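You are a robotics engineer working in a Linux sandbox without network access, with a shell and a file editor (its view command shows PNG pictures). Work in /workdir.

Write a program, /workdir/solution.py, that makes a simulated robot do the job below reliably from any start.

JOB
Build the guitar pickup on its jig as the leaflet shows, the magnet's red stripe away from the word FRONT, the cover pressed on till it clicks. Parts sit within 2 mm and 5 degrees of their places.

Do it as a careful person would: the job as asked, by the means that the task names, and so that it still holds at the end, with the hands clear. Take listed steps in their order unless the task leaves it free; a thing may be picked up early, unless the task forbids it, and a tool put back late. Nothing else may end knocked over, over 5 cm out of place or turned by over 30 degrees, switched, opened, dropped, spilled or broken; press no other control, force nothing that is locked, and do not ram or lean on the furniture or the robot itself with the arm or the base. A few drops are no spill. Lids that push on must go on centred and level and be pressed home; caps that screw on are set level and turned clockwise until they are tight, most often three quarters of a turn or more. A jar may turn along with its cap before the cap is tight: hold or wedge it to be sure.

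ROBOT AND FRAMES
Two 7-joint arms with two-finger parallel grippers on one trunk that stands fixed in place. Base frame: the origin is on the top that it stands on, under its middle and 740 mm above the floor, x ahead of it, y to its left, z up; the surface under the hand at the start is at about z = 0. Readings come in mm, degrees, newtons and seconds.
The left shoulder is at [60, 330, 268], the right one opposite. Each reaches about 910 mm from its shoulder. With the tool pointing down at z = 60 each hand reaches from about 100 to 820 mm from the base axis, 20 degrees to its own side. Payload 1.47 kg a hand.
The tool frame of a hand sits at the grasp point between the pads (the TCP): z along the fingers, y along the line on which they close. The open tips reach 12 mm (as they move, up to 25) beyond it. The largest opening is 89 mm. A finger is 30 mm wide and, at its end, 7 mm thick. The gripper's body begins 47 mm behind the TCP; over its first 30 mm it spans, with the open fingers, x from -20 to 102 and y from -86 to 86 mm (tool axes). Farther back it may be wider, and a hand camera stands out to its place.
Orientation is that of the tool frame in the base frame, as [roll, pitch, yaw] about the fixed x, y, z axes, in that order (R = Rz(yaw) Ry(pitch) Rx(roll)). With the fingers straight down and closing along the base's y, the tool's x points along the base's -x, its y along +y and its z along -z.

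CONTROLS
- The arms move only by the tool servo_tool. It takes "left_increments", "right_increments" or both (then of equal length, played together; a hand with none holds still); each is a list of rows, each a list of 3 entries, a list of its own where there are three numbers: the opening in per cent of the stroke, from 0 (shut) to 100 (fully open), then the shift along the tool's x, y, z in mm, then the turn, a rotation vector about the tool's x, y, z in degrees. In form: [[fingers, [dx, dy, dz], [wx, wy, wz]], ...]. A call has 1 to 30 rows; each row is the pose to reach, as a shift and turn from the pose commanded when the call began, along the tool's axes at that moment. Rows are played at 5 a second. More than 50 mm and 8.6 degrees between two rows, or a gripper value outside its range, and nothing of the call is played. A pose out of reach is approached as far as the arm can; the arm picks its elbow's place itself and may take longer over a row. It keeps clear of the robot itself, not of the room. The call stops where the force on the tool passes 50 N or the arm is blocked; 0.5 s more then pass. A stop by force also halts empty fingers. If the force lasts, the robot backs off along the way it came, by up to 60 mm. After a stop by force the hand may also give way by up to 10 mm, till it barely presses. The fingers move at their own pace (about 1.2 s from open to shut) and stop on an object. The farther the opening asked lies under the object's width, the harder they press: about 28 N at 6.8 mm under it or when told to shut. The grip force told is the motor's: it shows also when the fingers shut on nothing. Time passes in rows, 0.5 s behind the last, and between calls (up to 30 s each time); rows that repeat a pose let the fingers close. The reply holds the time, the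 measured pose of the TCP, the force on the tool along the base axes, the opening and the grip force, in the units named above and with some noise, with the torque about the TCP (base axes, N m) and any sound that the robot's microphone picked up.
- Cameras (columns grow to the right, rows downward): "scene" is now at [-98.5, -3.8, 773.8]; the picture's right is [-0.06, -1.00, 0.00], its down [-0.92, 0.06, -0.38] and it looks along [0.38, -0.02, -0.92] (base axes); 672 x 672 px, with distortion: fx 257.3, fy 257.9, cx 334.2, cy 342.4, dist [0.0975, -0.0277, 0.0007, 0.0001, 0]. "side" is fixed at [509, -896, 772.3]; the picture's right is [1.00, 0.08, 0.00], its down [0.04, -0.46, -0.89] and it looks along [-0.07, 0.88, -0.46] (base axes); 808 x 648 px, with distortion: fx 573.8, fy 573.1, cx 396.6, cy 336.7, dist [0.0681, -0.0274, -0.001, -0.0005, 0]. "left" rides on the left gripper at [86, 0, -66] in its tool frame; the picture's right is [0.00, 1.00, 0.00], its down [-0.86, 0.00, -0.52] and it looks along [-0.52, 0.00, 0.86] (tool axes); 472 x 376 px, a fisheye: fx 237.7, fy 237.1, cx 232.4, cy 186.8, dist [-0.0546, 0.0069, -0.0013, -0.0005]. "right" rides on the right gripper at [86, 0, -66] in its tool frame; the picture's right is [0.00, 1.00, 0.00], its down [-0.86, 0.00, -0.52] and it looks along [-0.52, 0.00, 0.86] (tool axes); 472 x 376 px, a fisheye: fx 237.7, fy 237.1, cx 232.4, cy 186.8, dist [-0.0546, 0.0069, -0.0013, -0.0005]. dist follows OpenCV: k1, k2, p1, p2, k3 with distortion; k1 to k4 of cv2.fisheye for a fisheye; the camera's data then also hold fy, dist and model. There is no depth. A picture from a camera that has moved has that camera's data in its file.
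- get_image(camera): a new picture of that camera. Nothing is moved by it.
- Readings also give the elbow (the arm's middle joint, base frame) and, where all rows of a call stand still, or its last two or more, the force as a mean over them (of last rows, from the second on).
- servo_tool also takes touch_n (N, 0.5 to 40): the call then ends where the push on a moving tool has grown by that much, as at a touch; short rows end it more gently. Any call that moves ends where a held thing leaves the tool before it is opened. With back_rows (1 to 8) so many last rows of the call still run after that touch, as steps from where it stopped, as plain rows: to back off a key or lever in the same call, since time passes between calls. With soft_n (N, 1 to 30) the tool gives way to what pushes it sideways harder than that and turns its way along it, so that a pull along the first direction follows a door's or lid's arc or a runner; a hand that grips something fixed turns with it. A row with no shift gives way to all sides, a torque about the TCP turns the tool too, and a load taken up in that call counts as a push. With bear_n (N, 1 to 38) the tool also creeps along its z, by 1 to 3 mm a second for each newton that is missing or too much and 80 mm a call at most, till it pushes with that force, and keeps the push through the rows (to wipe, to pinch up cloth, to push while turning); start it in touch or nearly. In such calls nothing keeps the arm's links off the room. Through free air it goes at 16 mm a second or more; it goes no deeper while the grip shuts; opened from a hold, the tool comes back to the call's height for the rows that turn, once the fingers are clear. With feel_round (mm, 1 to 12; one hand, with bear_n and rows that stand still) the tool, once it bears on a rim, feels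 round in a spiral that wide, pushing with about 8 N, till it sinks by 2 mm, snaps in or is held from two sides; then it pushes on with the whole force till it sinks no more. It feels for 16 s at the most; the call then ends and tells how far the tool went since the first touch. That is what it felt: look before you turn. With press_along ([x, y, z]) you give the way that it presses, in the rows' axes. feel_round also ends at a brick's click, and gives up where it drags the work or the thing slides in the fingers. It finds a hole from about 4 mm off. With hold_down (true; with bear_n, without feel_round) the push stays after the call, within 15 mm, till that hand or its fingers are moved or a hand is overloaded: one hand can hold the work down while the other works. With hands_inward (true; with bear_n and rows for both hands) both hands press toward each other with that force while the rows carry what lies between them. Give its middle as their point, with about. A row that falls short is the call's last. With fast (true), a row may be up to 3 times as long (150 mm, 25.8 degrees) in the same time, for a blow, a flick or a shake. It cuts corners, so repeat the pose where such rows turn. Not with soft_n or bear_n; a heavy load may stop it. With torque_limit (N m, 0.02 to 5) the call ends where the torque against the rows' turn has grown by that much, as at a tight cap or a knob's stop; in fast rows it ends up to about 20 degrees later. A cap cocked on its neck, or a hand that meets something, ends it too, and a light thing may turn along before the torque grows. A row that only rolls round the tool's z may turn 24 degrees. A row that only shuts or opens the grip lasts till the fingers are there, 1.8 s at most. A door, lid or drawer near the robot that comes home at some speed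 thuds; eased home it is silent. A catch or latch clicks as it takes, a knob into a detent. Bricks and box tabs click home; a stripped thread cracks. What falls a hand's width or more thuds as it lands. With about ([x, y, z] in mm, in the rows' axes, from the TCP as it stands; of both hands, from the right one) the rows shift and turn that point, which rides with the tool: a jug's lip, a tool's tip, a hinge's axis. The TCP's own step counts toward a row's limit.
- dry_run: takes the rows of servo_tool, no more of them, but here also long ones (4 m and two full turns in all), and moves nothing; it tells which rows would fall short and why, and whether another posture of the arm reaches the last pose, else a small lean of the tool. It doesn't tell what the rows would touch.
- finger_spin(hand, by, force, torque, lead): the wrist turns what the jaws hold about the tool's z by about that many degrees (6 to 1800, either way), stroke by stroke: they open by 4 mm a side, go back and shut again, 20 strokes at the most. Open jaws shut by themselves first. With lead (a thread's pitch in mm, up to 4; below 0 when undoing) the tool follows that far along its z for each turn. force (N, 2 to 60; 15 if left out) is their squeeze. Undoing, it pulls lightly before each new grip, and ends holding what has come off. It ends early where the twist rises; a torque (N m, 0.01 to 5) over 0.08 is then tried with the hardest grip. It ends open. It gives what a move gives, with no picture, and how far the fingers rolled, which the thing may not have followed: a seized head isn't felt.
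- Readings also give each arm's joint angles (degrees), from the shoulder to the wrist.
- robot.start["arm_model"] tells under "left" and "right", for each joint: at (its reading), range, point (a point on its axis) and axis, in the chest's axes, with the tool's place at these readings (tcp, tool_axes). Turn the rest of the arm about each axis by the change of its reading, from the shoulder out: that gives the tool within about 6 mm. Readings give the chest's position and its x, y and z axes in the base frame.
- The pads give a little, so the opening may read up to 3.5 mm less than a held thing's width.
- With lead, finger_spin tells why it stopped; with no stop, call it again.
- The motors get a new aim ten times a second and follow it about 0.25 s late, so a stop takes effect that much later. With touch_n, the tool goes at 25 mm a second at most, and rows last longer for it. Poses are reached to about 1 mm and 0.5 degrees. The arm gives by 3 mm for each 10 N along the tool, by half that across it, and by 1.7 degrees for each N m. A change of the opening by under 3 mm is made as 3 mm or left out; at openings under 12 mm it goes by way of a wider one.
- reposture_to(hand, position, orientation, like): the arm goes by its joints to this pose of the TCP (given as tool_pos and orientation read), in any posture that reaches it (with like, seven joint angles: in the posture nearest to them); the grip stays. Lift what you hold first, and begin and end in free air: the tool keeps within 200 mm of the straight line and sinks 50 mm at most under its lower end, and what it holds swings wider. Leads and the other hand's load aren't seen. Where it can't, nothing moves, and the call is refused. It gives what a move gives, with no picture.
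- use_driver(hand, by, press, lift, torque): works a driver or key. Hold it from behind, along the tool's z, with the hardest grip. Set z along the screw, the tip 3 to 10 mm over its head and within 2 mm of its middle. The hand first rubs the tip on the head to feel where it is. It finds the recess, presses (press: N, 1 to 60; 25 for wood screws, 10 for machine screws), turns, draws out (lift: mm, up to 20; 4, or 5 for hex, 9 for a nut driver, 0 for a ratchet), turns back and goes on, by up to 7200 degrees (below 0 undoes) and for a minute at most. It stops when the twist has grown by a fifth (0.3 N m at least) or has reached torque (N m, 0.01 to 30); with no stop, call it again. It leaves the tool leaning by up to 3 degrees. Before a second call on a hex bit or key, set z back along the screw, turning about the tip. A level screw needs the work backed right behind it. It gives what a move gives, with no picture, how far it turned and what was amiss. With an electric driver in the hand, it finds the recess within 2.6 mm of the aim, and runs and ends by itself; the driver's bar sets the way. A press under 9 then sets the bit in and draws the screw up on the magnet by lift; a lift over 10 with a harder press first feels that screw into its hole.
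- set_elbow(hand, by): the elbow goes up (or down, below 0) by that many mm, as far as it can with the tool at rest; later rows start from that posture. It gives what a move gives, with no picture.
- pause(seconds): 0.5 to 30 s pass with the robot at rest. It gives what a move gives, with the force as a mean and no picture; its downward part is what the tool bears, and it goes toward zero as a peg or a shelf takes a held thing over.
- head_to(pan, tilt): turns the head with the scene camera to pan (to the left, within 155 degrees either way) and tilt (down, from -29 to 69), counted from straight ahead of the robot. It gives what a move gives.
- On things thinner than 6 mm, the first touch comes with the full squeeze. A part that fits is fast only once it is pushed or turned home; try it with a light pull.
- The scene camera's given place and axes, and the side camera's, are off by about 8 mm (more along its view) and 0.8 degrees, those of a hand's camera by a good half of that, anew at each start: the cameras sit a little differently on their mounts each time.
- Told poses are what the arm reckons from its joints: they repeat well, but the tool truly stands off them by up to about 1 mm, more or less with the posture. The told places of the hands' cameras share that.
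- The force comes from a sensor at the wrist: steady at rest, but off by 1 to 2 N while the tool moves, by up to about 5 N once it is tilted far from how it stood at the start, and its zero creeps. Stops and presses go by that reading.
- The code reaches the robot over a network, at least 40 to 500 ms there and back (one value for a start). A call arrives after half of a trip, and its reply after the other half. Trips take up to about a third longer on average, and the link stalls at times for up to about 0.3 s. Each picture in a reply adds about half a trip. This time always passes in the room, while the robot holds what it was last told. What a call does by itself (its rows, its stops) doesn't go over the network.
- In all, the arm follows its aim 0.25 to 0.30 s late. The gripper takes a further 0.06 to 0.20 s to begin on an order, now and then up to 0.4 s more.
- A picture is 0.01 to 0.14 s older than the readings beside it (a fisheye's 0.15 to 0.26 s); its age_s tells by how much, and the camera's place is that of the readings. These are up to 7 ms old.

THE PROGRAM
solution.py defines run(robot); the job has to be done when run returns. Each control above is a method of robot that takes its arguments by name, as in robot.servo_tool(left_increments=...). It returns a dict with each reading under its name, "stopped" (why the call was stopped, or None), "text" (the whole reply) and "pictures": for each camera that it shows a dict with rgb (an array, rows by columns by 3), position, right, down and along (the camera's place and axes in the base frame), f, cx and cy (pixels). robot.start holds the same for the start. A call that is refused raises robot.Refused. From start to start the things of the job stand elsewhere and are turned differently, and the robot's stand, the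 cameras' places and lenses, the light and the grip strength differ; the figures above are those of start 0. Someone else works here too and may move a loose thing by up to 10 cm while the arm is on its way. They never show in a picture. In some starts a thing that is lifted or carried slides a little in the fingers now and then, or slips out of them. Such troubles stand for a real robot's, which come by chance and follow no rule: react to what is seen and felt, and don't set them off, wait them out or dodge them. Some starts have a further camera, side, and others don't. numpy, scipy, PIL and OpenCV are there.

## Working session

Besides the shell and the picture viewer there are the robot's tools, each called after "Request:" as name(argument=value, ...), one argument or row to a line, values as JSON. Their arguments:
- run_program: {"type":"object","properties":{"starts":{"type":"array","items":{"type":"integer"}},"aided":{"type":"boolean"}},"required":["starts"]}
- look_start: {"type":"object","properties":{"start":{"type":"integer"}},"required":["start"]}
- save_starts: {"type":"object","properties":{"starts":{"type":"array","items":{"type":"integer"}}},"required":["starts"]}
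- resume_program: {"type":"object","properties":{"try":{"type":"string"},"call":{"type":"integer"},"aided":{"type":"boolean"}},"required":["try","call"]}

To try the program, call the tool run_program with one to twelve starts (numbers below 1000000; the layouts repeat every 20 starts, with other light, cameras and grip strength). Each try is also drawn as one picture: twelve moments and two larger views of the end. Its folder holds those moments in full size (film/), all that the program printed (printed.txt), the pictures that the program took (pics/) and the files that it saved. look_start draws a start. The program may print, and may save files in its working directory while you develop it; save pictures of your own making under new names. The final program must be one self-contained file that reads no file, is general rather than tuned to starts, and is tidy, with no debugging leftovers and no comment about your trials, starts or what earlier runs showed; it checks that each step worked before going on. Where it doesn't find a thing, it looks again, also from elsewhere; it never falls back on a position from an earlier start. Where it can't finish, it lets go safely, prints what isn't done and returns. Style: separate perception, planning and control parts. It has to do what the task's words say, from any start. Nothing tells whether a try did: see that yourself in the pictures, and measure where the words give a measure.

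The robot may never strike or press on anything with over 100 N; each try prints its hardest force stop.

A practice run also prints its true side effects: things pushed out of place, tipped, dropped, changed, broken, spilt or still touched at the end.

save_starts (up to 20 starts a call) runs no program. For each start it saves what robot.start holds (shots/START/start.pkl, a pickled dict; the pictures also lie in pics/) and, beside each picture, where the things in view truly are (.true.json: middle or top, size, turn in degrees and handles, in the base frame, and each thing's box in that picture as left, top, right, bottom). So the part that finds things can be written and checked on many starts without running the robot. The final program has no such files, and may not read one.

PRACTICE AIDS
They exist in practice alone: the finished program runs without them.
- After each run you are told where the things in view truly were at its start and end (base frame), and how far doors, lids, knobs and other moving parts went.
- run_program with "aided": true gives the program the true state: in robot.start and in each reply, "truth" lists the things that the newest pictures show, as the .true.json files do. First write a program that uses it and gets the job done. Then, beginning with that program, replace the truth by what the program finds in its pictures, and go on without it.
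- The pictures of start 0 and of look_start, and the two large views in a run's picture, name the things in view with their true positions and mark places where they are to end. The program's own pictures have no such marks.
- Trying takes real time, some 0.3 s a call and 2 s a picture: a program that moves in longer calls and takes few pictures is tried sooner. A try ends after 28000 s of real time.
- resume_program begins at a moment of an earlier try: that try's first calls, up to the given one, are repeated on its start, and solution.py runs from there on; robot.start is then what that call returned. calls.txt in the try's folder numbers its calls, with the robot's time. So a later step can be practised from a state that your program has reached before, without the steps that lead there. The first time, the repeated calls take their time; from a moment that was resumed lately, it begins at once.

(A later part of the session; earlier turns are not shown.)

```bash
cd /workdir/dev; ls -la; cat p1_geometry.py p2_models.py
```

```text
total 568
drwxr-xr-x 2 agent agent   4096 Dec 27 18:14 .
drwxr-xr-x 8 agent agent   4096 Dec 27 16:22 ..
-rw-r--r-- 1 agent agent   4927 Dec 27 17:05 ba.py
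-rw-r--r-- 1 agent agent  12559 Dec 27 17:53 cal.pkl
-rw-r--r-- 1 agent agent    627 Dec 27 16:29 cal4.pkl
-rw-r--r-- 1 agent agent    685 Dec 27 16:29 cal4b.pkl
-rw-r--r-- 1 agent agent 292618 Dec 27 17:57 colours.pkl
-rw-r--r-- 1 agent agent   2691 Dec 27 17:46 d1.py
-rw-r--r-- 1 agent agent   1274 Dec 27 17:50 d2.py
-rw-r--r-- 1 agent agent    966 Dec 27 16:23 e1.py
-rw-r--r-- 1 agent agent   1159 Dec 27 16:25 e2.py
-rw-r--r-- 1 agent agent   1523 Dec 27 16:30 e3.py
-rw-r--r-- 1 agent agent   1319 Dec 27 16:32 e4.py
-rw-r--r-- 1 agent agent   2553 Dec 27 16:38 e5.py
-rw-r--r-- 1 agent agent   3591 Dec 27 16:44 e6.py
-rw-r--r-- 1 agent agent   4562 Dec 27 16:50 e7.py
-rw-r--r-- 1 agent agent   2963 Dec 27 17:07 e8.py
-rw-r--r-- 1 agent agent   3451 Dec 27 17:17 e9.py
-rw-r--r-- 1 agent agent    970 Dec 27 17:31 fk.py
-rw-r--r-- 1 agent agent   2676 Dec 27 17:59 lib.py
-rw-r--r-- 1 agent agent   2230 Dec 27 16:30 lib0.py
-rw-r--r-- 1 agent agent    760 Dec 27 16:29 m1.py
-rw-r--r-- 1 agent agent   1121 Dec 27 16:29 m2.py
-rw-r--r-- 1 agent agent   3580 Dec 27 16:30 m3.py
-rw-r--r-- 1 agent agent   1734 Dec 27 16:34 m4.py
-rw-r--r-- 1 agent agent    898 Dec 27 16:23 mont.py
-rw-r--r-- 1 agent agent   6543 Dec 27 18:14 p1_geometry.py
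-rw-r--r-- 1 agent agent   7440 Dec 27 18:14 p2_models.py
-rw-r--r-- 1 agent agent   8422 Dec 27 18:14 p3_vision.py
-rw-r--r-- 1 agent agent  14573 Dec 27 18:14 p3b_search.py
-rw-r--r-- 1 agent agent  11557 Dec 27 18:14 p4_planning.py
-rw-r--r-- 1 agent agent   4062 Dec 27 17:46 p5_control.py
-rw-r--r-- 1 agent agent  15927 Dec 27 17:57 poses.pkl
-rw-r--r-- 1 agent agent   1231 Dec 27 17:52 q1.py
-rw-r--r-- 1 agent agent   3445 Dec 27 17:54 q2.py
-rw-r--r-- 1 agent agent    588 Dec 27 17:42 s1.py
-rw-r--r-- 1 agent agent   1224 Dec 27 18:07 s10.py
-rw-r--r-- 1 agent agent   1346 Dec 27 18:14 s11.py
-rw-r--r-- 1 agent agent    379 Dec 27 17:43 s2.py
-rw-r--r-- 1 agent agent    209 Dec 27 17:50 s3.py
-rw-r--r-- 1 agent agent   1030 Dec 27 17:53 s4.py
-rw-r--r-- 1 agent agent   1134 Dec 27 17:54 s5.py
-rw-r--r-- 1 agent agent    408 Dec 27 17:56 s6.py
-rw-r--r-- 1 agent agent   2792 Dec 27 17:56 s7.py
-rw-r--r-- 1 agent agent    746 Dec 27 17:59 s8.py
-rw-r--r-- 1 agent agent   1520 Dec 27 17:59 s9.py
-rw-r--r-- 1 agent agent    293 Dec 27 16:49 t1.py
-rw-r--r-- 1 agent agent    499 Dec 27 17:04 t2.py
-rw-r--r-- 1 agent agent   1656 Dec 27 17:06 t3.py
-rw-r--r-- 1 agent agent    344 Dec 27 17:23 t4.py
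-rw-r--r-- 1 agent agent   6986 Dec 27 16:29 vis.py
-rw-r--r-- 1 agent agent   4446 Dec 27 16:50 x_hand.py
"""Builds a guitar pickup on its jig: baseplate, magnet, two bobbins and the cover.

The parts are found and measured by fitting their shapes to the edges in the pictures of the hand
cameras, which are calibrated on the jig. Lengths are in mm and angles in degrees; a pose is a 4 x 4 matrix.
"""
import itertools
import math
from dataclasses import dataclass, field, replace
from functools import cached_property

import cv2
import numpy as np
from numpy.linalg import inv, norm
from scipy.spatial.transform import Rotation


class Trouble(Exception):
    """A step did not go as planned."""


# ======================================================================================== geometry

def frame(rotation, position):
    pose = np.eye(4)
    pose[:3, :3], pose[:3, 3] = rotation, position
    return pose


def twist(x=0.0, y=0.0, z=0.0, rx=0.0, ry=0.0, rz=0.0):
    """The pose with this shift and this rotation vector."""
    return frame(cv2.Rodrigues(np.radians([float(rx), ry, rz]))[0], [x, y, z])


def untwist(pose):
    return np.r_[pose[:3, 3], Rotation.from_matrix(pose[:3, :3]).as_rotvec(degrees=True)]


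def apply(pose, points):
    """The points carried by a pose, or by each of a stack of poses."""
    return points @ pose[..., :3, :3].swapaxes(-1, -2) + (pose[:3, 3] if pose.ndim == 2 else pose[:, None, :3, 3])


def wrap(angle):
    return (angle + 180.0) % 360.0 - 180.0


def heading(pose):
    return math.degrees(math.atan2(pose[1, 0], pose[0, 0]))


def tilt(pose):
    """The angle between a pose's z axis and straight up."""
    return math.degrees(math.acos(np.clip(pose[2, 2], -1, 1)))


def gap(a, b):
    """Distance and angle between two poses."""
    change = untwist(inv(a) @ b)
    return norm(change[:3]), norm(change[3:])


def pointing_down(x, y, z, yaw):
    """The tool pose with the fingers straight down and the camera standing out towards yaw."""
    return twist(x, y, z, rz=yaw) @ twist(rx=180)


def corners(boxes):
    """The corner points of boxes that are each given by their lowest and highest corner."""
    return np.array([point for box in np.reshape(boxes, (-1, 2, 3)) for point in itertools.product(*box.T)])


def rectangle(length, width, x=0.0, y=0.0):
    return np.array([[-1, -1], [1, -1], [1, 1], [-1, 1]]) * [length / 2, width / 2] + [x, y]


def rounded(length, width, radius, steps, x=0.0, y=0.0):
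    centres = rectangle(length - 2 * radius, width - 2 * radius, x, y)
    angles = np.radians(180 + 90 * np.arange(4)[:, None] + np.linspace(0, 90, steps + 1))
    outline = (centres[:, None] + radius * np.stack([np.cos(angles), np.sin(angles)], -1)).reshape(-1, 2)
    return outline[norm(outline - np.roll(outline, 1, 0), axis=1) > 1e-6]


def circle(radius, x, y):
    return rounded(2 * radius, 2 * radius, radius, 2, x, y)


class Shape:
    """A rigid thing made of upright convex prisms, with sample points along its edges and on its colours."""

    UP = np.array([0.0, 0.0, 1.0])

    def __init__(self, spacing=1.2):
        self.spacing = spacing
        self.solids, self.boxes, self.patches = [], np.zeros((0, 2, 3)), {}
        self.points, self.tangents = np.zeros((0, 3)), np.zeros((0, 3))
        self.faces, self.crease = np.zeros((0, 2, 3)), np.zeros(0, bool)

    @property
    def bounds(self):
        return np.array([self.boxes[:, 0].min(0), self.boxes[:, 1].max(0)])

    @property
    def middle(self):
        return self.bounds.mean(0)

    def paint(self, colour, xs, ys, zs, face):
        """Notes the colour at a grid of points on a face."""
        patch = np.array([[point, face] for point in itertools.product(xs, ys, zs)], float)
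        self.patches[colour] = np.vstack([self.patches.get(colour, patch[:0]), patch])

    def edge(self, start, end, faces, crease):
        """Adds an edge between two faces; unless it is a crease it only shows as an outline."""
        length = norm(end - start)
        count = max(1, round(length / self.spacing))
        along = (np.arange(count)[:, None] + 0.5) / count
        self.points = np.vstack([self.points, start + along * (end - start)])
        self.tangents = np.vstack([self.tangents, np.tile((end - start) / length, (count, 1))])
        self.faces = np.vstack([self.faces, np.tile(faces, (count, 1, 1))])
        self.crease = np.r_[self.crease, [crease] * count]

    @staticmethod
    def outward(outline):
        step = np.roll(outline, -1, 0) - outline
        return np.c_[step[:, 1], -step[:, 0], np.zeros(len(step))] / norm(step, axis=1)[:, None]

    def rim(self, outline, z, face, crease=False, sides=None):
        sides = self.outward(outline) if sides is None else np.broadcast_to(sides, (len(outline), 3))
        for start, end, side in zip(outline, np.roll(outline, -1, 0), sides):
            self.edge(np.r_[start, z], np.r_[end, z], [face, side], crease)

    def mark(self, outline, z, face=UP):
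        self.rim(outline, z, face, True, face)

    def solid(self, outline, low, high):
        sides = self.outward(outline)
        self.solids.append((np.vstack([sides, self.UP, -self.UP]), np.r_[(sides[:, :2] * outline).sum(1), high, -low]))
        self.boxes = np.vstack([self.boxes, [[[*outline.min(0), low], [*outline.max(0), high]]]])

    def prism(self, outline, low, high, crease=False):
        self.solid(outline, low, high)
        self.rim(outline, high, self.UP, crease)
        self.rim(outline, low, -self.UP, crease)
        if high - low > 3:
            self.uprights(outline, low, high)

    def uprights(self, outline, low, high):
        sides = self.outward(outline)
        for corner, before, after in zip(outline, np.roll(sides, 1, 0), sides):
            self.edge(np.r_[corner, low + 0.7], np.r_[corner, high - 0.7], [before, after], False)

    def hides(self, points, eye):
        """Which of the points this shape hides from the eye; all in the shape's own frame."""
        hidden = np.zeros(len(points), bool)
        for normals, offsets in self.solids:
            rate = (eye - points) @ normals.T
            cross = (offsets - 0.08 - points @ normals.T) / np.where(rate == 0, 1e-9, rate)
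            hidden |= np.where(rate < 0, cross, 0).max(1) < np.where(rate >= 0, cross, 1).min(1)
        return hidden

    def showing(self, eye):
        """Which edge points show from the eye."""
        facing = ((eye - self.points)[:, None] * self.faces).sum(2) > 0
        shown = np.where(self.crease, facing.any(1), facing[:, 0] != facing[:, 1])
        shown[shown] = ~self.hides(self.points[shown], eye)
        return shown


# ======================================================================================== the things
# Each frame has x along the thing, z up and its origin under the middle. The jig's FRONT is at its -y.

BOARD_TOP = 9.0
JIG_BODY, JIG_PAD = 18.0, 26.0
PLATE_TOP, SPACER_TOP, PIN_TOP = 9.3, 14.2, 21.4
PIN_X, PIN_Y = 19.2, 7.9
BOBBIN_TOP = 10.6
LEAFLET_SLOPE = 33.0
FULL_OPENING = 88.9
CAMERA = np.array([86.0, 0.0, -66.0])
SIGNS = (-1, 1)
UP = Shape.UP
ALONG = (-20, -10, 0, 10, 20)

# Mean and spread of log green, log red/green and log green/blue, with the grey board as the unit.
COLOURS = {
    "wood": ((0.25, 0.23, 0.35), (0.25, 0.05, 0.15)),
    "red": ((-0.95, 1.40, 0.25), (0.45, 0.35, 0.35)),
    "black": ((-1.70, 0.00, 0.00), (0.70, 0.20, 0.30)),
    "copper": ((-1.30, 0.85, 1.20), (0.80, 0.25, 0.60)),
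    "cream": ((0.42, 0.11, 0.23), (0.30, 0.05, 0.09)),
    "gold": ((-0.40, 0.27, 1.75), (0.60, 0.12, 0.50)),
}


def board_shape():
    shape = Shape(6.0)
    shape.solid(rectangle(420, 220), 0, BOARD_TOP)
    shape.mark(rectangle(420, 220), BOARD_TOP)
    return shape


def jig_shape():
    shape = Shape(2.5)
    shape.prism(rectangle(129.4, 79.2), 0.25, JIG_BODY - 1.1, crease=True)
    shape.solid(rectangle(48, 26.2), JIG_BODY - 1.1, JIG_PAD - 0.6)
    shape.rim(rectangle(48, 26.2), JIG_PAD - 0.6, UP, crease=True)
    return shape


def baseplate_shape():
    shape = Shape()
    shape.prism(rounded(59.9, 31.9, 2.5, 2), 8, PLATE_TOP)
    for end in SIGNS:
        shape.prism(rectangle(13, 12, 35.95 * end), 0, 1.2)
        shape.solid(rectangle(1.2, 12, 29.4 * end), 0, PLATE_TOP)
        for side in SIGNS:
            shape.prism(rectangle(13.05, 8.8, 20.5 * end, 10.2 * side), PLATE_TOP, SPACER_TOP, crease=True)
            shape.prism(circle(1.1, PIN_X * end, PIN_Y * side), SPACER_TOP, PIN_TOP - 1.4)
            shape.paint("wood", (16 * end, 24 * end), (8 * side, 12 * side), [SPACER_TOP], UP)
            shape.paint("wood", (17 * end, 24 * end), [14.6 * side], [SPACER_TOP - 2.2], (0, side, 0))
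    return shape


def magnet_shape():
    shape = Shape()
    shape.prism(rectangle(49.7, 10.3), 0.1, 4.6)
    shape.mark(rectangle(47.5, 4.55, 0, 2.8), 4.6)
    shape.paint("red", ALONG, [2.8], [4.6], UP)
    shape.paint("black", ALONG, [-2.6], [4.6], UP)
    shape.paint("black", ALONG, (-2.6, 2.6), [0.1], -UP)
    for side in SIGNS:
        shape.paint("black", ALONG, [5.15 * side], [2.2], (0, side, 0))
    return shape


def bobbin_shape(colour):
    shape = Shape()
    flange, coil = rounded(58, 15.1, 7.55, 6), rounded(56.2, 13.3, 6.65, 6)
    shape.prism(flange, 0, 1.3)
    shape.prism(coil, 1.3, BOBBIN_TOP - 1)
    shape.prism(flange, BOBBIN_TOP - 1, BOBBIN_TOP)
    for pole in range(6):
        shape.mark(circle(2.4, 9.6 * (pole - 2.5), 0), BOBBIN_TOP + 0.4)
    shape.paint(colour, ALONG, (-4.8, 4.8), [BOBBIN_TOP], UP)
    shape.paint(colour, ALONG, (-4.8, 4.8), [0], -UP)
    for side in SIGNS:
        shape.paint("copper", ALONG, [6.65 * side], [5.4], (0, side, 0))
    return shape


def cover_shape():
    shape = Shape(1.5)
    outside, inside, window = rounded(63.6, 35.6, 3.3, 3), rounded(61.1, 32.9, 2, 2), rounded(55.2, 26.3, 3, 3)
    shape.rim(outside, 18.3, UP)
    shape.rim(outside, 0.2, -UP)
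    shape.uprights(outside, 0, 18.5)
    shape.rim(window, 18.75, UP, True, -Shape.outward(window))
    shape.rim(inside, 0, -UP, False, -Shape.outward(inside))
    for side in SIGNS:
        shape.solid(rectangle(59, 1.2, 0, 17.1 * side), 0.3, 18.3)
        shape.solid(rectangle(1, 31, 31.2 * side, 0), 0.3, 18.3)
        shape.solid(rectangle(59, 4.4, 0, 15.4 * side), 17.6, 18.3)
        shape.solid(rectangle(4, 31, 29.6 * side, 0), 17.6, 18.3)
        shape.paint("gold", ALONG, [15.4 * side], [18.7], UP)
        shape.paint("gold", ALONG, [17.8 * side], (5, 13), (0, side, 0))
        shape.paint("gold", [31.8 * side], (-8, 8), (5, 13), (side, 0, 0))
    return shape


def tip_reach(opening):
    """How far the finger tips lie beyond the TCP; they swing on an arc as they close."""
    return math.sqrt(52.0 ** 2 - (opening / 2 - 10) ** 2) - 26.5


def hand_boxes(opening):
    """The hand as boxes (low corner, high corner) in the tool frame."""
    tip, pad = tip_reach(opening), opening / 2
    boxes = [((-26, -58, -80), (26, 58, -47)), ((-39, -58, -125), (39, 58, -80)), ((-45, -45, -290), (45, 45, -125)),
             ((-63, -20, -122), (-39, 20, -78)), ((66, -17, -100), (103, 17, -55)), ((39, -7, -125), (70, 7, -85))]
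    finger = [((-15, pad, tip - 44), (15, pad + 7, tip)), ((-9, pad + 7, tip - 44), (9, pad + 15, tip - 10)),
              ((-15, pad, -47), (15, pad + 26, tip - 40)), ((-9, pad, -85), (9, max(62, pad + 42), -42))]
    for (x0, y0, z0), (x1, y1, z1) in finger:
        boxes += [((x0, y0, z0), (x1, y1, z1)), ((x0, -y1, z0), (x1, -y0, z1))]
    return np.array(boxes, float)


def hand_shape(opening, margin=1.0):
    """What of the hand can hide things from its own camera."""
    shape = Shape()
    for low, high in hand_boxes(opening):
        if high[0] < 40:
            shape.solid(rectangle(*(high - low + 2 * margin)[:2], *(high + low)[:2] / 2), low[2], high[2] + margin)
    return shape


@dataclass
class Grip:
    """A way to pinch a part: across it (yaw 0) or from end to end (yaw 90), at a height in the part."""
    yaw: float
    width: float
    height: float
    depths: tuple
    shifts: tuple = (0, -8, 8)

    def tool(self, flip, depth, shift, lean=0.0):
        """The tool in the part's frame, with the tips depth past the pinch and shifted along the pads."""
        along_pads = twist(z=self.height, rz=self.yaw) @ twist(ry=lean) @ twist(shift)
        return along_pads @ pointing_down(0, 0, tip_reach(self.width) - depth, flip)


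@dataclass(eq=False)
class Part:
    """A part with its seat on the baseplate (that of the baseplate is on the jig).

    It meets its guides entry above the seat, and has passed their tips when it is less than slack above it.
    """
    name: str
    shape: Shape
    seat: np.ndarray
    entry: float
    slack: float
    fitting_grips: list
    other_grips: list
    turns: tuple = (0, 180)


BOARD, JIG = board_shape(), jig_shape()
BOBBIN_ACROSS = Grip(0, 15.1, 5.3, (3.5, 2))
BASEPLATE = Part("baseplate", baseplate_shape(), twist(z=JIG_BODY), 9, 2.5,
                 [Grip(0, 31.9, 8.6, (4.6, 3), (0, -6, 6))],
                 [Grip(90, 60, 8.6, (4.6, 3)), Grip(90, 84.9, 0.6, (4, 2))])
MAGNET = Part("magnet", magnet_shape(), twist(z=PLATE_TOP), 12.5, 3.9,
              [Grip(0, 10.3, 2.4, (0.4,), (0,))], [Grip(90, 49.7, 2.4, (1.2, 0.4))], turns=(0,))
BLACK = Part("black bobbin", bobbin_shape("black"), twist(0, -PIN_Y, SPACER_TOP), 7.5, 3.5,
             [Grip(90, 58, 5.3, (3, 1, -1), (0, -4, 4, -7, 7))], [BOBBIN_ACROSS])
CREAM = Part("cream bobbin", bobbin_shape("cream"), twist(0, PIN_Y, SPACER_TOP), 11, 3.5,
             [Grip(90, 58, 5.3, (3, 1, -1), (5, -5, 8, -8))], [BOBBIN_ACROSS])
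COVER = Part("cover", cover_shape(), twist(z=7.9), 17.5, 3.5,
             [Grip(0, 35.6, 12, (5, 2), (0, -6, 6)), Grip(90, 63.6, 12, (5, 2), (0,))], [])
PARTS = (BASEPLATE, MAGNET, BLACK, CREAM, COVER)

MAGNET_REST = np.array([[(-18, -4, -8), (18, 4, 0)]], float)
MAST = np.array([[(-100, -50, 0), (52, 50, 55)], [(-100, -28, 55), (78, 28, 100)],
                 [(-100, -22, 100), (30, 22, 700)]], float)
TABLE = np.array([[(-500, -900, -100), (900, 900, 0)]], float)
```

```bash
cd /workdir/dev; cat p3_vision.py
```

```text
# ======================================================================================== perception

@dataclass
class Eye:
    """What the calibration finds for a hand: its camera's seat, the arm's offset and the look of grey."""
    mount: np.ndarray = field(default_factory=twist)
    shift: np.ndarray = field(default_factory=twist)
    grey: np.ndarray = field(default_factory=lambda: np.full(3, 130.0))


class View:
    """One picture of a hand's fisheye camera, with the told tool pose and opening at that time."""

    def __init__(self, picture, eye, tool, opening):
        self.image = picture["rgb"].astype(np.float32)
        axes = np.column_stack([picture["right"], picture["down"], picture["along"]])
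        self.told = frame(Rotation.from_matrix(axes).as_matrix(), picture["position"])
        self.focal = np.array([picture["f"], picture.get("fy", picture["f"])])
        self.centre = np.array([picture["cx"], picture["cy"]])
        self.lens = [*picture["dist"][3::-1], 1.0]
        self.eye, self.tool, self.hand = eye, tool, hand_shape(opening)

    @property
    def camera(self):
        return self.eye.shift @ self.told @ self.eye.mount

    @cached_property
    def tones(self):
        logs = np.log(self.image / self.eye.grey + 0.04).astype(np.float32)
        return np.dstack([logs[..., 1], logs[..., 0] - logs[..., 1], logs[..., 1] - logs[..., 2]])

    @cached_property
    def tints(self):
        """For each colour, how like it each pixel is."""
        return {name: np.exp(-0.5 * (((self.tones - mean) / spread) ** 2).sum(2)).astype(np.float32)
                for name, (mean, spread) in COLOURS.items()}

    @cached_property
    def ridges(self):
        """Edge strength times the cosine and sine of twice the edge's direction, at three blurs."""
        soft = cv2.GaussianBlur(260 * np.sqrt(self.image / self.eye.grey).astype(np.float32), None, 0.6)
        dx, dy = cv2.Sobel(soft, -1, 1, 0, scale=1 / 8), cv2.Sobel(soft, -1, 0, 1, scale=1 / 8)
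        doubled = np.dstack([(dx * dx - dy * dy).sum(2), 2 * (dx * dy).sum(2)])
        doubled /= norm(doubled, axis=2, keepdims=True) + 200
        zoom = 1.6 if self.told[2, 3] < 185 else 1.0
        return [cv2.GaussianBlur(doubled, None, blur) for blur in (0.7, 1.2 * zoom, 2 * zoom)]

    def pixels(self, points):
        """Pixels of points given in the camera's frame."""
        radius = np.hypot(points[..., 0], points[..., 1]) + 1e-9
        ray = np.minimum(np.arctan2(radius, points[..., 2]), 1.5)
        bent = ray * np.polyval(self.lens, ray * ray)
        return points[..., :2] * (bent / radius)[..., None] * self.focal + self.centre

    def project(self, points):
        return self.pixels(apply(inv(self.camera), points))

    def sample(self, pixels, image=None):
        pixels = np.atleast_3d(pixels.T).T.astype(np.float32)
        return cv2.remap(self.image if image is None else image, pixels[..., 0], pixels[..., 1], cv2.INTER_CUBIC)

    def sees(self, points, others=()):
        """Which points lie in the picture, hidden neither by the hand nor by the other (shape, pose) pairs."""
        pixels = self.project(points)
        seen = (pixels > 4).all(1) & (pixels < np.array(self.image.shape[1::-1]) - 5).all(1)
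        seen &= norm(pixels - self.centre, axis=1) < 0.97 * self.focal[0]
        for shape, pose in [*others, (self.hand, self.eye.shift @ self.tool)]:
            seen[seen] = ~shape.hides(apply(inv(pose), points[seen]), apply(inv(pose), self.camera[:3, 3]))
        return seen

    def ground(self, image, x, y, z, others=()):
        """An image of this view laid out on the level z over x (rows) and y (columns), and where it shows."""
        points = np.stack(np.broadcast_arrays(x[:, None], y, z), -1)
        seen = self.sees(points.reshape(-1, 3), others).reshape(points.shape[:2])
        return self.sample(self.project(points), image), seen

    def outline(self, shape, pose, others=()):
        """The shape's edge points that show: their indices, pixels and normals in the picture."""
        index = np.flatnonzero(shape.showing(apply(inv(pose), self.camera[:3, 3])))
        index = index[self.sees(apply(pose, shape.points[index]), others)]
        pixels = self.project(apply(pose, shape.points[index]))
        along = self.project(apply(pose, shape.points[index] + 0.1 * shape.tangents[index])) - pixels
        return index, pixels, along[:, ::-1] * [-1, 1] / (norm(along, axis=1)[:, None] + 1e-9)

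    def edges(self, shape, pose, reach, others=()):
        """Looks up to reach pixels across each showing edge point for the picture's edge."""
        index, pixels, normals = self.outline(shape, pose, others)
        if not len(index):
            return Edges(index, pixels, normals, np.zeros(0), np.zeros(0))
        steps = np.arange(-reach - 1, reach + 1.01, 0.5)
        across = pixels[:, None] + steps[:, None] * normals[:, None]
        along = (normals[:, ::-1] * [1, -1])[:, None]
        profile = sum(self.sample(across + side * along) for side in (-1, 0, 1)) / 3
        slope = norm(profile[:, 2:] - profile[:, :-2], axis=2)
        before, here, after, steps = slope[:, :-2], slope[:, 1:-1], slope[:, 2:], steps[2:-2]
        merit = np.where((here >= before) & (here > after) & (here > 6), np.sqrt(here), 0)
        merit = merit * np.exp(-(steps / reach) ** 2)
        best = np.arange(len(index)), merit.argmax(1)
        bend = np.minimum(before[best] - 2 * here[best] + after[best], -1e-6)
        offset = steps[best[1]] + np.clip(0.25 * (before[best] - after[best]) / bend, -0.25, 0.25)
        weight = np.where(merit[best] > 0, np.minimum(here[best] / 25, 1), 0)
        return Edges(index, pixels + offset[:, None] * normals, normals, offset, weight)


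@dataclass
class Edges:
    """Edges found in a picture for the points of a shape."""
    index: np.ndarray
    pixels: np.ndarray
    normals: np.ndarray
    offset: np.ndarray
    weight: np.ndarray

    def misfit(self, view, shape, in_camera):
        return ((view.pixels(apply(in_camera, shape.points[self.index])) - self.pixels) * self.normals).sum(1)


def solve(misfit, weight, guess, spread, reach):
    """Robust least squares for parameters that are expected within spread of zero."""
    spread = np.asarray(spread, float)
    for _ in range(3):
        error = misfit(guess)
        slope = np.stack([(misfit(guess + 0.01 * unit) - error) / 0.01 for unit in np.eye(len(guess))], 1)
        trusted = slope * (weight / (1 + (error / max(reach / 4, 0.45)) ** 2))[:, None]
        guess = guess - np.linalg.solve(trusted.T @ slope + np.diag(spread ** -2), trusted.T @ error + guess / spread ** 2)
    return guess


def refine(shape, pose, views, spread, reaches=(4, 3, 2, 2, 1.5), others=()):
    """The pose near the given one at which the shape's edges best match those in the views."""
    change = np.zeros(6)
    for reach in reaches:
        found = [view.edges(shape, pose @ twist(*change), reach, others) for view in views]
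        in_cameras = [inv(view.camera) @ pose for view in views]

        def misfit(trial):
            moved = twist(*trial)
            return np.concatenate([e.misfit(v, shape, c @ moved) for e, v, c in zip(found, views, in_cameras)])

        change = solve(misfit, np.concatenate([e.weight for e in found]), change, spread, reach)
    return pose @ twist(*change)


def agreement(shape, pose, view, others=()):
    """The share of the shape's showing edge points that lie on an edge of the picture."""
    found = view.edges(shape, pose, 2.5, others)
    return float(((abs(found.offset) < 0.9) & (found.weight > 0)).sum() / max(len(found.index), 30))


def calibrate(shape, pose, views):
    """Finds how the camera sits on its mount, and the told pose of a shape that lies at a known height."""
    spread = [20, 20, 0.01, 0.3, 0.3, 5] + [8, 8, 12, 1, 1, 1]
    change = np.zeros(12)
    for reach in (14, 12, 9, 7, 5, 4, 3, 2, 2, 1.5):
        found = [view.edges(shape, pose @ twist(*change[:6]), reach) for view in views]

        def misfit(trial):
            moved, mount = pose @ twist(*trial[:6]), twist(*trial[6:])
            return np.concatenate([e.misfit(v, shape, inv(v.told @ mount) @ moved) for e, v in zip(found, views)])

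        change = solve(misfit, np.concatenate([e.weight for e in found]), change, spread, reach)
        views[0].eye.mount = twist(*change[6:])
    return pose @ twist(*change[:6])
```

```bash
cd /workdir/dev; cat p3b_search.py
```

```text
LEVEL = (3, 3, 0.01, 0.01, 0.01, 3)


def find_jig(views):
    """The jig is the blue block whose edges fit best; its FRONT is the long side with the white letters."""
    x, y = np.arange(60.0, 520, 2), np.arange(-330.0, 330, 2)
    best, found = 0.45, None
    for view in views:
        tones, seen = view.ground(view.tones, x, y, BOARD_TOP + JIG_BODY)
        blue = (seen & (tones[..., 1] < -0.35) & (tones[..., 2] < -0.15)).astype(np.uint8)
        for contour in cv2.findContours(blue, cv2.RETR_EXTERNAL, cv2.CHAIN_APPROX_NONE)[0]:
            (column, row), (across, along), angle = cv2.minAreaRect(contour)
            if 50 < max(across, along) < 85 and 30 < min(across, along) < 60:
                pose = twist(x[0] + 2 * row, y[0] + 2 * column, BOARD_TOP, rz=90 * (across > along) - angle)
                pose = refine(JIG, pose, [view], [10, 10, 0.01, 0.01, 0.01, 8], (8, 6, 4, 3, 2, 2))
                if agreement(JIG, pose, view) > best:
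                    best = agreement(JIG, pose, view)
                    found = max(pose, pose @ twist(rz=180), key=lambda turned: lettering(view, turned))
    return found


def lettering(view, jig):
    band = np.array([(x, y, JIG_BODY - 1) for x in range(-30, 31, 2) for y in range(-35, -20, 2)])
    return view.sample(view.project(apply(jig, band)))[..., 0].mean()


def board_grey(view, jig):
    """The colour that the grey board around the jig has in this camera."""
    x, y = jig[0, 3] + np.arange(-80, 80, 4.0), jig[1, 3] + np.arange(-170, 170, 4.0)
    image, seen = view.ground(view.image, x, y, BOARD_TOP, [(JIG, jig)])
    return np.median(image[seen], 0)


def find_board(views, jig):
    start = twist(*jig[:2, 3], jig[2, 3] - BOARD_TOP, rz=heading(jig))
    return refine(BOARD, start, views, [30, 30, 0.01, 0.01, 0.01, 5], (12, 8, 5, 3, 2), [(JIG, jig)])


def find_leaflet(views, board):
    """The pose of the middle of the leaflet's foot and its width, from where paper follows wood; or None."""
    x, y = np.arange(board[0, 3] + 118, 640, 3), np.arange(-450.0, 450, 3)
    foot = []
    for view in views:
        tones, seen = view.ground(view.tones, x, y, 0)
        paper = (seen & (tones[..., 1] < 0.17) & (tones[..., 0] > -0.8)).astype(np.uint8)
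        paper = cv2.morphologyEx(paper, cv2.MORPH_OPEN, np.ones((3, 15), np.uint8))
        foot += [(x[row], y[column]) for column, row in enumerate(paper.argmax(0)) if row > 1 and seen[row - 2, column]]
    if len(foot) < 40:
        return None
    foot = np.array(foot)
    lines = [(slope, offset) for slope in np.arange(-0.5, 0.5, 0.01) for offset in np.arange(x[0] - 80, x[-1], 2)]
    on_line = max((abs(foot[:, 0] - slope * foot[:, 1] - offset) < 3 for slope, offset in lines), key=np.sum)
    slope, offset = np.polyfit(foot[on_line, 1], foot[on_line, 0], 1)
    first, last = np.percentile(foot[on_line, 1], [0.5, 99.5])
    middle = (first + last) / 2
    return twist(slope * middle + offset, middle, rz=-90 - math.degrees(math.atan(slope))), last - first


def likeness(view, shape, pose, poses, blur, others):
    """How well edges and colours of the picture fit each of the poses, which all lie near the given one."""
    in_camera = inv(view.camera) @ poses
    showing = view.outline(shape, pose, others)[0]
    if len(showing) < 12:
        return np.zeros(len(poses))
    index = showing[::len(showing) // 130 + 1]
    pixels = view.pixels(apply(in_camera, shape.points[index]))
    x, y = np.moveaxis(view.pixels(apply(in_camera, shape.points[index] + 0.1 * shape.tangents[index])) - pixels, 2, 0)
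    ridge = view.sample(pixels, view.ridges[blur])
    fit = ((y * y - x * x) * ridge[..., 0] - 2 * x * y * ridge[..., 1]) / (x * x + y * y + 1e-9)
    edges = (fit.mean(1) - (0.17, 0.12, 0.08)[blur]) * 2.5 * len(showing) / len(shape.points)
    return edges + 0.5 * colouring(view, shape, pose, poses, others)


def colouring(view, shape, pose, poses, others=()):
    """How well the shape's colours show where each of the poses would put them."""
    eye, found = apply(inv(pose), view.camera[:3, 3]), [np.zeros((len(poses), 1))]
    for colour, patch in shape.patches.items():
        points, faces = patch[:, 0], patch[:, 1]
        shown = ((eye - points) * faces).sum(1) > 0.3 * norm(eye - points, axis=1)
        shown &= ~shape.hides(points, eye) & view.sees(apply(pose, points), others)
        if shown.any():
            found.append(view.sample(view.project(apply(poses, points[shown])), view.tints[colour]))
    return np.hstack(found).mean(1)


def hover(shape, poses, supports):
    """How high the shape floats, in each pose, over the table and the (shape, pose) pairs that lie on it."""
    points = apply(poses, shape.points[::3])
    floor = np.zeros(points.shape[:2])
    for support, pose in supports:
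        local = apply(inv(pose), points)
        for low, high in support.boxes:
            over = ((local[..., :2] > low[:2] + 1.2) & (local[..., :2] < high[:2] - 1.2)).all(2)
            floor = np.maximum(floor, over * (pose[2, 3] + high[2]))
    return (points[..., 2] - floor).min(1)


def first(entry):
    return entry[0]


class Search:
    """Looks in some views for the pose of a shape that rests on the supports, among other things that may hide it."""

    def __init__(self, shape, views, supports, others):
        self.shape, self.views, self.supports, self.others = shape, views, supports, others
        self.centre, self.random = twist(*shape.middle), np.random.default_rng(0)

    def best(self, pose, poses, blur):
        """The best of some poses near the given one, with its merit; lower poses are the likelier ones."""
        poses[:, 2, 3] -= np.minimum(hover(self.shape, poses, self.supports) + 0.5, 0)
        merit = np.mean([likeness(view, self.shape, pose, poses, blur, self.others) for view in self.views], 0)
        merit -= 0.002 * (poses @ self.centre)[:, 2, 3]
        return merit.max(), poses[merit.argmax()]

    def polish(self, pose, spread):
        pose = refine(self.shape, pose, self.views, spread, (2, 2, 1.5), self.others)
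        return self.best(pose, pose[None].copy(), 0)

    def climb(self, pose):
        for size, blur in ((1, 2), (1, 2), (0.7, 2), (0.5, 1), (0.35, 1), (0.25, 1), (0.15, 1)):
            steps = self.random.normal(size=(160, 6)) * (self.random.random((160, 6)) < 0.6) * size * [2, 2, 3, 10, 4, 5]
            steps[0] = 0
            turns = np.tile(np.eye(4), (len(steps), 1, 1))
            turns[:, :3, :3] = Rotation.from_rotvec(steps[:, 3:], degrees=True).as_matrix()
            poses = pose @ self.centre @ turns @ inv(self.centre)
            poses[:, :3, 3] += steps[:, :3]
            pose = self.best(pose, poses, blur)[1]
        return self.polish(pose, [2, 2, 2, 5, 5, 5])

    def around(self, point, radius):
        """The best pose, on any of the long faces, with its middle near the point; and its merit."""
        steps = np.linspace(-radius, radius, 11)
        shifts, starts = np.array([twist(x, y) for x in steps for y in steps]), []
        for roll in (0, 90, 180, 270):
            tried = []
            for yaw in range(0, 180, 12):
                poses = shifts @ twist(*point[:2], rz=yaw) @ twist(rx=roll) @ inv(self.centre)
                poses[:, 2, 3] -= hover(self.shape, poses, self.supports)
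                tried.append(self.best(poses[len(poses) // 2].copy(), poses, 2))
            starts += [pose for _, pose in sorted(tried, key=first, reverse=True)[:1 if roll else 3]]
        middle = max(map(self.climb, starts), key=first)[1] @ self.centre
        flips = [middle @ twist(rx=roll) @ twist(rz=yaw) @ inv(self.centre) for roll in (0, 180) for yaw in (0, 180)]
        return max(map(self.climb, flips), key=first)

    def level(self, merit, pose):
        """The pose laid level and down on its support, if that fits the pictures about as well."""
        flat = twist(*(pose @ self.centre)[:3, 3], rz=heading(pose)) @ inv(self.centre)
        height = hover(self.shape, flat[None], self.supports)[0]
        if abs(height) < 2.5:
            flat[2, 3] -= height
        flat_merit, flat = self.polish(flat, [2, 2, 0.01 if abs(height) < 2.5 else 2, 0.01, 0.01, 3])
        return flat if tilt(pose) < 10 and flat_merit > merit - 0.08 else pose


def poles_up(pose, views):
    """A bobbin's pose, turned over if it is the other flange that has the poles."""
    turned, vote = pose @ twist(z=BOBBIN_TOP, rx=180), 0.0
    poles = np.array([[(x, 0, BOBBIN_TOP)] for x in (-14.4, -4.8, 4.8, 14.4)])
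    ring = np.c_[circle(1, 0, 0), np.zeros(8)]
    for view, (sign, guess) in itertools.product(views, ((1, pose), (-1, turned))):
        eye = apply(inv(guess), view.camera[:3, 3])
        facing = eye[2] / norm(eye)
        if facing > 0.3 and view.sees(apply(guess, poles[:, 0])).all():
            on, beside = (view.sample(view.project((poles + size * ring) @ guess[:3, :3].T + guess[:3, 3]), view.tones)
                          for size in (1.2, 4.4))
            contrast = np.sqrt(((on - np.median(beside, 1, keepdims=True)) ** 2).sum(2).mean())
            vote += sign * facing * (min(contrast, 0.3) - 0.15)
    return pose if vote >= 0 else turned


def spots(shape, views, others, count=4):
    """Places on the table where something stands out in the shape's colours, the likeliest first."""
    x, y = np.arange(40.0, 560, 3), np.arange(-360.0, 360, 3)
    total, cover = 0.0, 0.7
    for view in views:
        image, seen = view.ground(view.image, x, y, 14, others)
        backdrop = cv2.medianBlur(np.clip(image, 0, 255).astype(np.uint8), 25).astype(float)
        odd = np.clip(norm(image - backdrop, axis=2) / (0.15 * norm(backdrop, axis=2) + 8) - 1, 0, 1)
        tints = np.dstack([view.ground(view.tints[colour], x, y, 14)[0] for colour in shape.patches])
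        total, cover = total + np.maximum(tints, 0) * (odd * seen)[..., None], cover + seen
    evidence = np.atleast_3d(cv2.GaussianBlur(total / cover[..., None], None, 6)).prod(2)
    found = []
    for _ in range(count):
        row, column = np.unravel_index(evidence.argmax(), evidence.shape)
        found.append(np.array([x[row], y[column]]))
        evidence[np.hypot(x[:, None] - x[row], y - y[column]) < 35] = -1
    return found


class Scene:
    """What is known of where the things are."""

    def __init__(self):
        self.jig = self.board = self.leaflet = self.rest = None
        self.loose, self.fitted = {}, {}

    def pose(self, part):
        return self.jig @ self.fitted[part] if part in self.fitted else self.loose[part]

    def middle(self, part):
        return apply(self.pose(part), part.shape.middle)

    def seat(self, part):
        return self.jig @ part.seat if part is BASEPLATE else self.pose(BASEPLATE) @ part.seat

    def things(self, but=None):
        parts = [part for part in (*self.fitted, *self.loose) if part is not but]
        return [(JIG, self.jig)] + [(part.shape, self.pose(part)) for part in parts]

    def supports(self, but=None):
        fitted = [(part.shape, self.pose(part)) for part in self.fitted if part is not but]
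        return [(BOARD, self.board), (JIG, self.jig), *fitted]

    def search(self, part, views):
        return Search(part.shape, views, self.supports(part), self.things(part))

    def shows(self, part, pose, view):
        return agreement(part.shape, pose, view, self.things(part))

    def move_jig(self, pose):
        """Takes a new measure of the jig; the board and the magnet's rest are one piece with it."""
        change = pose @ inv(self.jig)
        self.jig, self.board = pose, change @ self.board
        self.rest = None if self.rest is None else change @ self.rest

    def seek(self, part, views):
        """Looks for a loose part all over the views, and tells whether it was found."""
        self.loose.pop(part, None)
        best = 0.25
        for spot in spots(part.shape, views, self.things()):
            patch = np.r_[spot, 14] + np.c_[rectangle(30, 30), np.zeros(4)]
            nearest = sorted(views, key=lambda view: norm(view.camera[:3, 3] - patch[0]) / (0.05 + view.sees(patch).mean()))
            merit, pose = self.search(part, nearest[:3]).around(spot, 20)
            if merit > best:
                best, self.loose[part] = merit, pose
            if best > 0.42:
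                break
        return part in self.loose

    def measure(self, part, views):
        """Measures a loose part in close views, and tells whether it lies about where it was expected."""
        search = self.search(part, views)
        merit, pose = max(search.around(self.middle(part), 12), search.climb(self.loose[part]), key=first)
        if part in (BLACK, CREAM):
            pose = poles_up(pose, views)
        if merit < 0.25 or min(self.shows(part, pose, view) for view in views) < 0.4:
            return False
        self.loose[part] = pose = search.level(merit, pose)
        if part is MAGNET and self.rest is None and hover(part.shape, pose[None], self.supports())[0] > 5:
            self.rest = pose
        return True

    def missing(self, view):
        """The loose parts that ought to show in the view but do not."""
        gone = []
        for part, pose in self.loose.items():
            box = apply(pose, corners(part.shape.bounds))
            if view.sees(box, self.things(part)).all() and norm(view.camera[:3, 3] - pose[:3, 3]) < 300:
                nearby = refine(part.shape, pose, [view], [2, 2, 0.5, 2, 2, 3], (3, 2, 2), self.things(part))
                if likeness(view, part.shape, nearby, nearby[None], 0, self.things(part))[0] < 0.15:
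                    gone.append(part)
        return gone

    def seated(self, part, views):
        """Checks in close views that the part sits in its place, and notes exactly where."""
        self.loose.pop(part, None)
        self.fitted.pop(part, None)
        self.move_jig(refine(JIG, self.jig, views, LEVEL, (4, 3, 2, 1.5), self.things()[1:]))
        seat, others = self.seat(part), self.things()
        pose = refine(part.shape, seat, views, [2, 2, 2, 3, 3, 3], (4, 3, 2, 2, 1.5), others)
        offset = untwist(inv(seat) @ pose)
        tints = np.mean([colouring(view, part.shape, pose, pose[None], others) for view in views])
        edges = np.mean([self.shows(part, pose, view) for view in views])
        roll = 9 if part is MAGNET else 4
        if edges < 0.55 or tints < 0.08 or (abs(offset) > [1.8, 1.5, 2.0, roll, 2.2, 3]).any():
            return False
        self.fitted[part] = inv(self.jig) @ refine(part.shape, seat, views, LEVEL, (3, 2, 2, 1.5), others)
        return True
```

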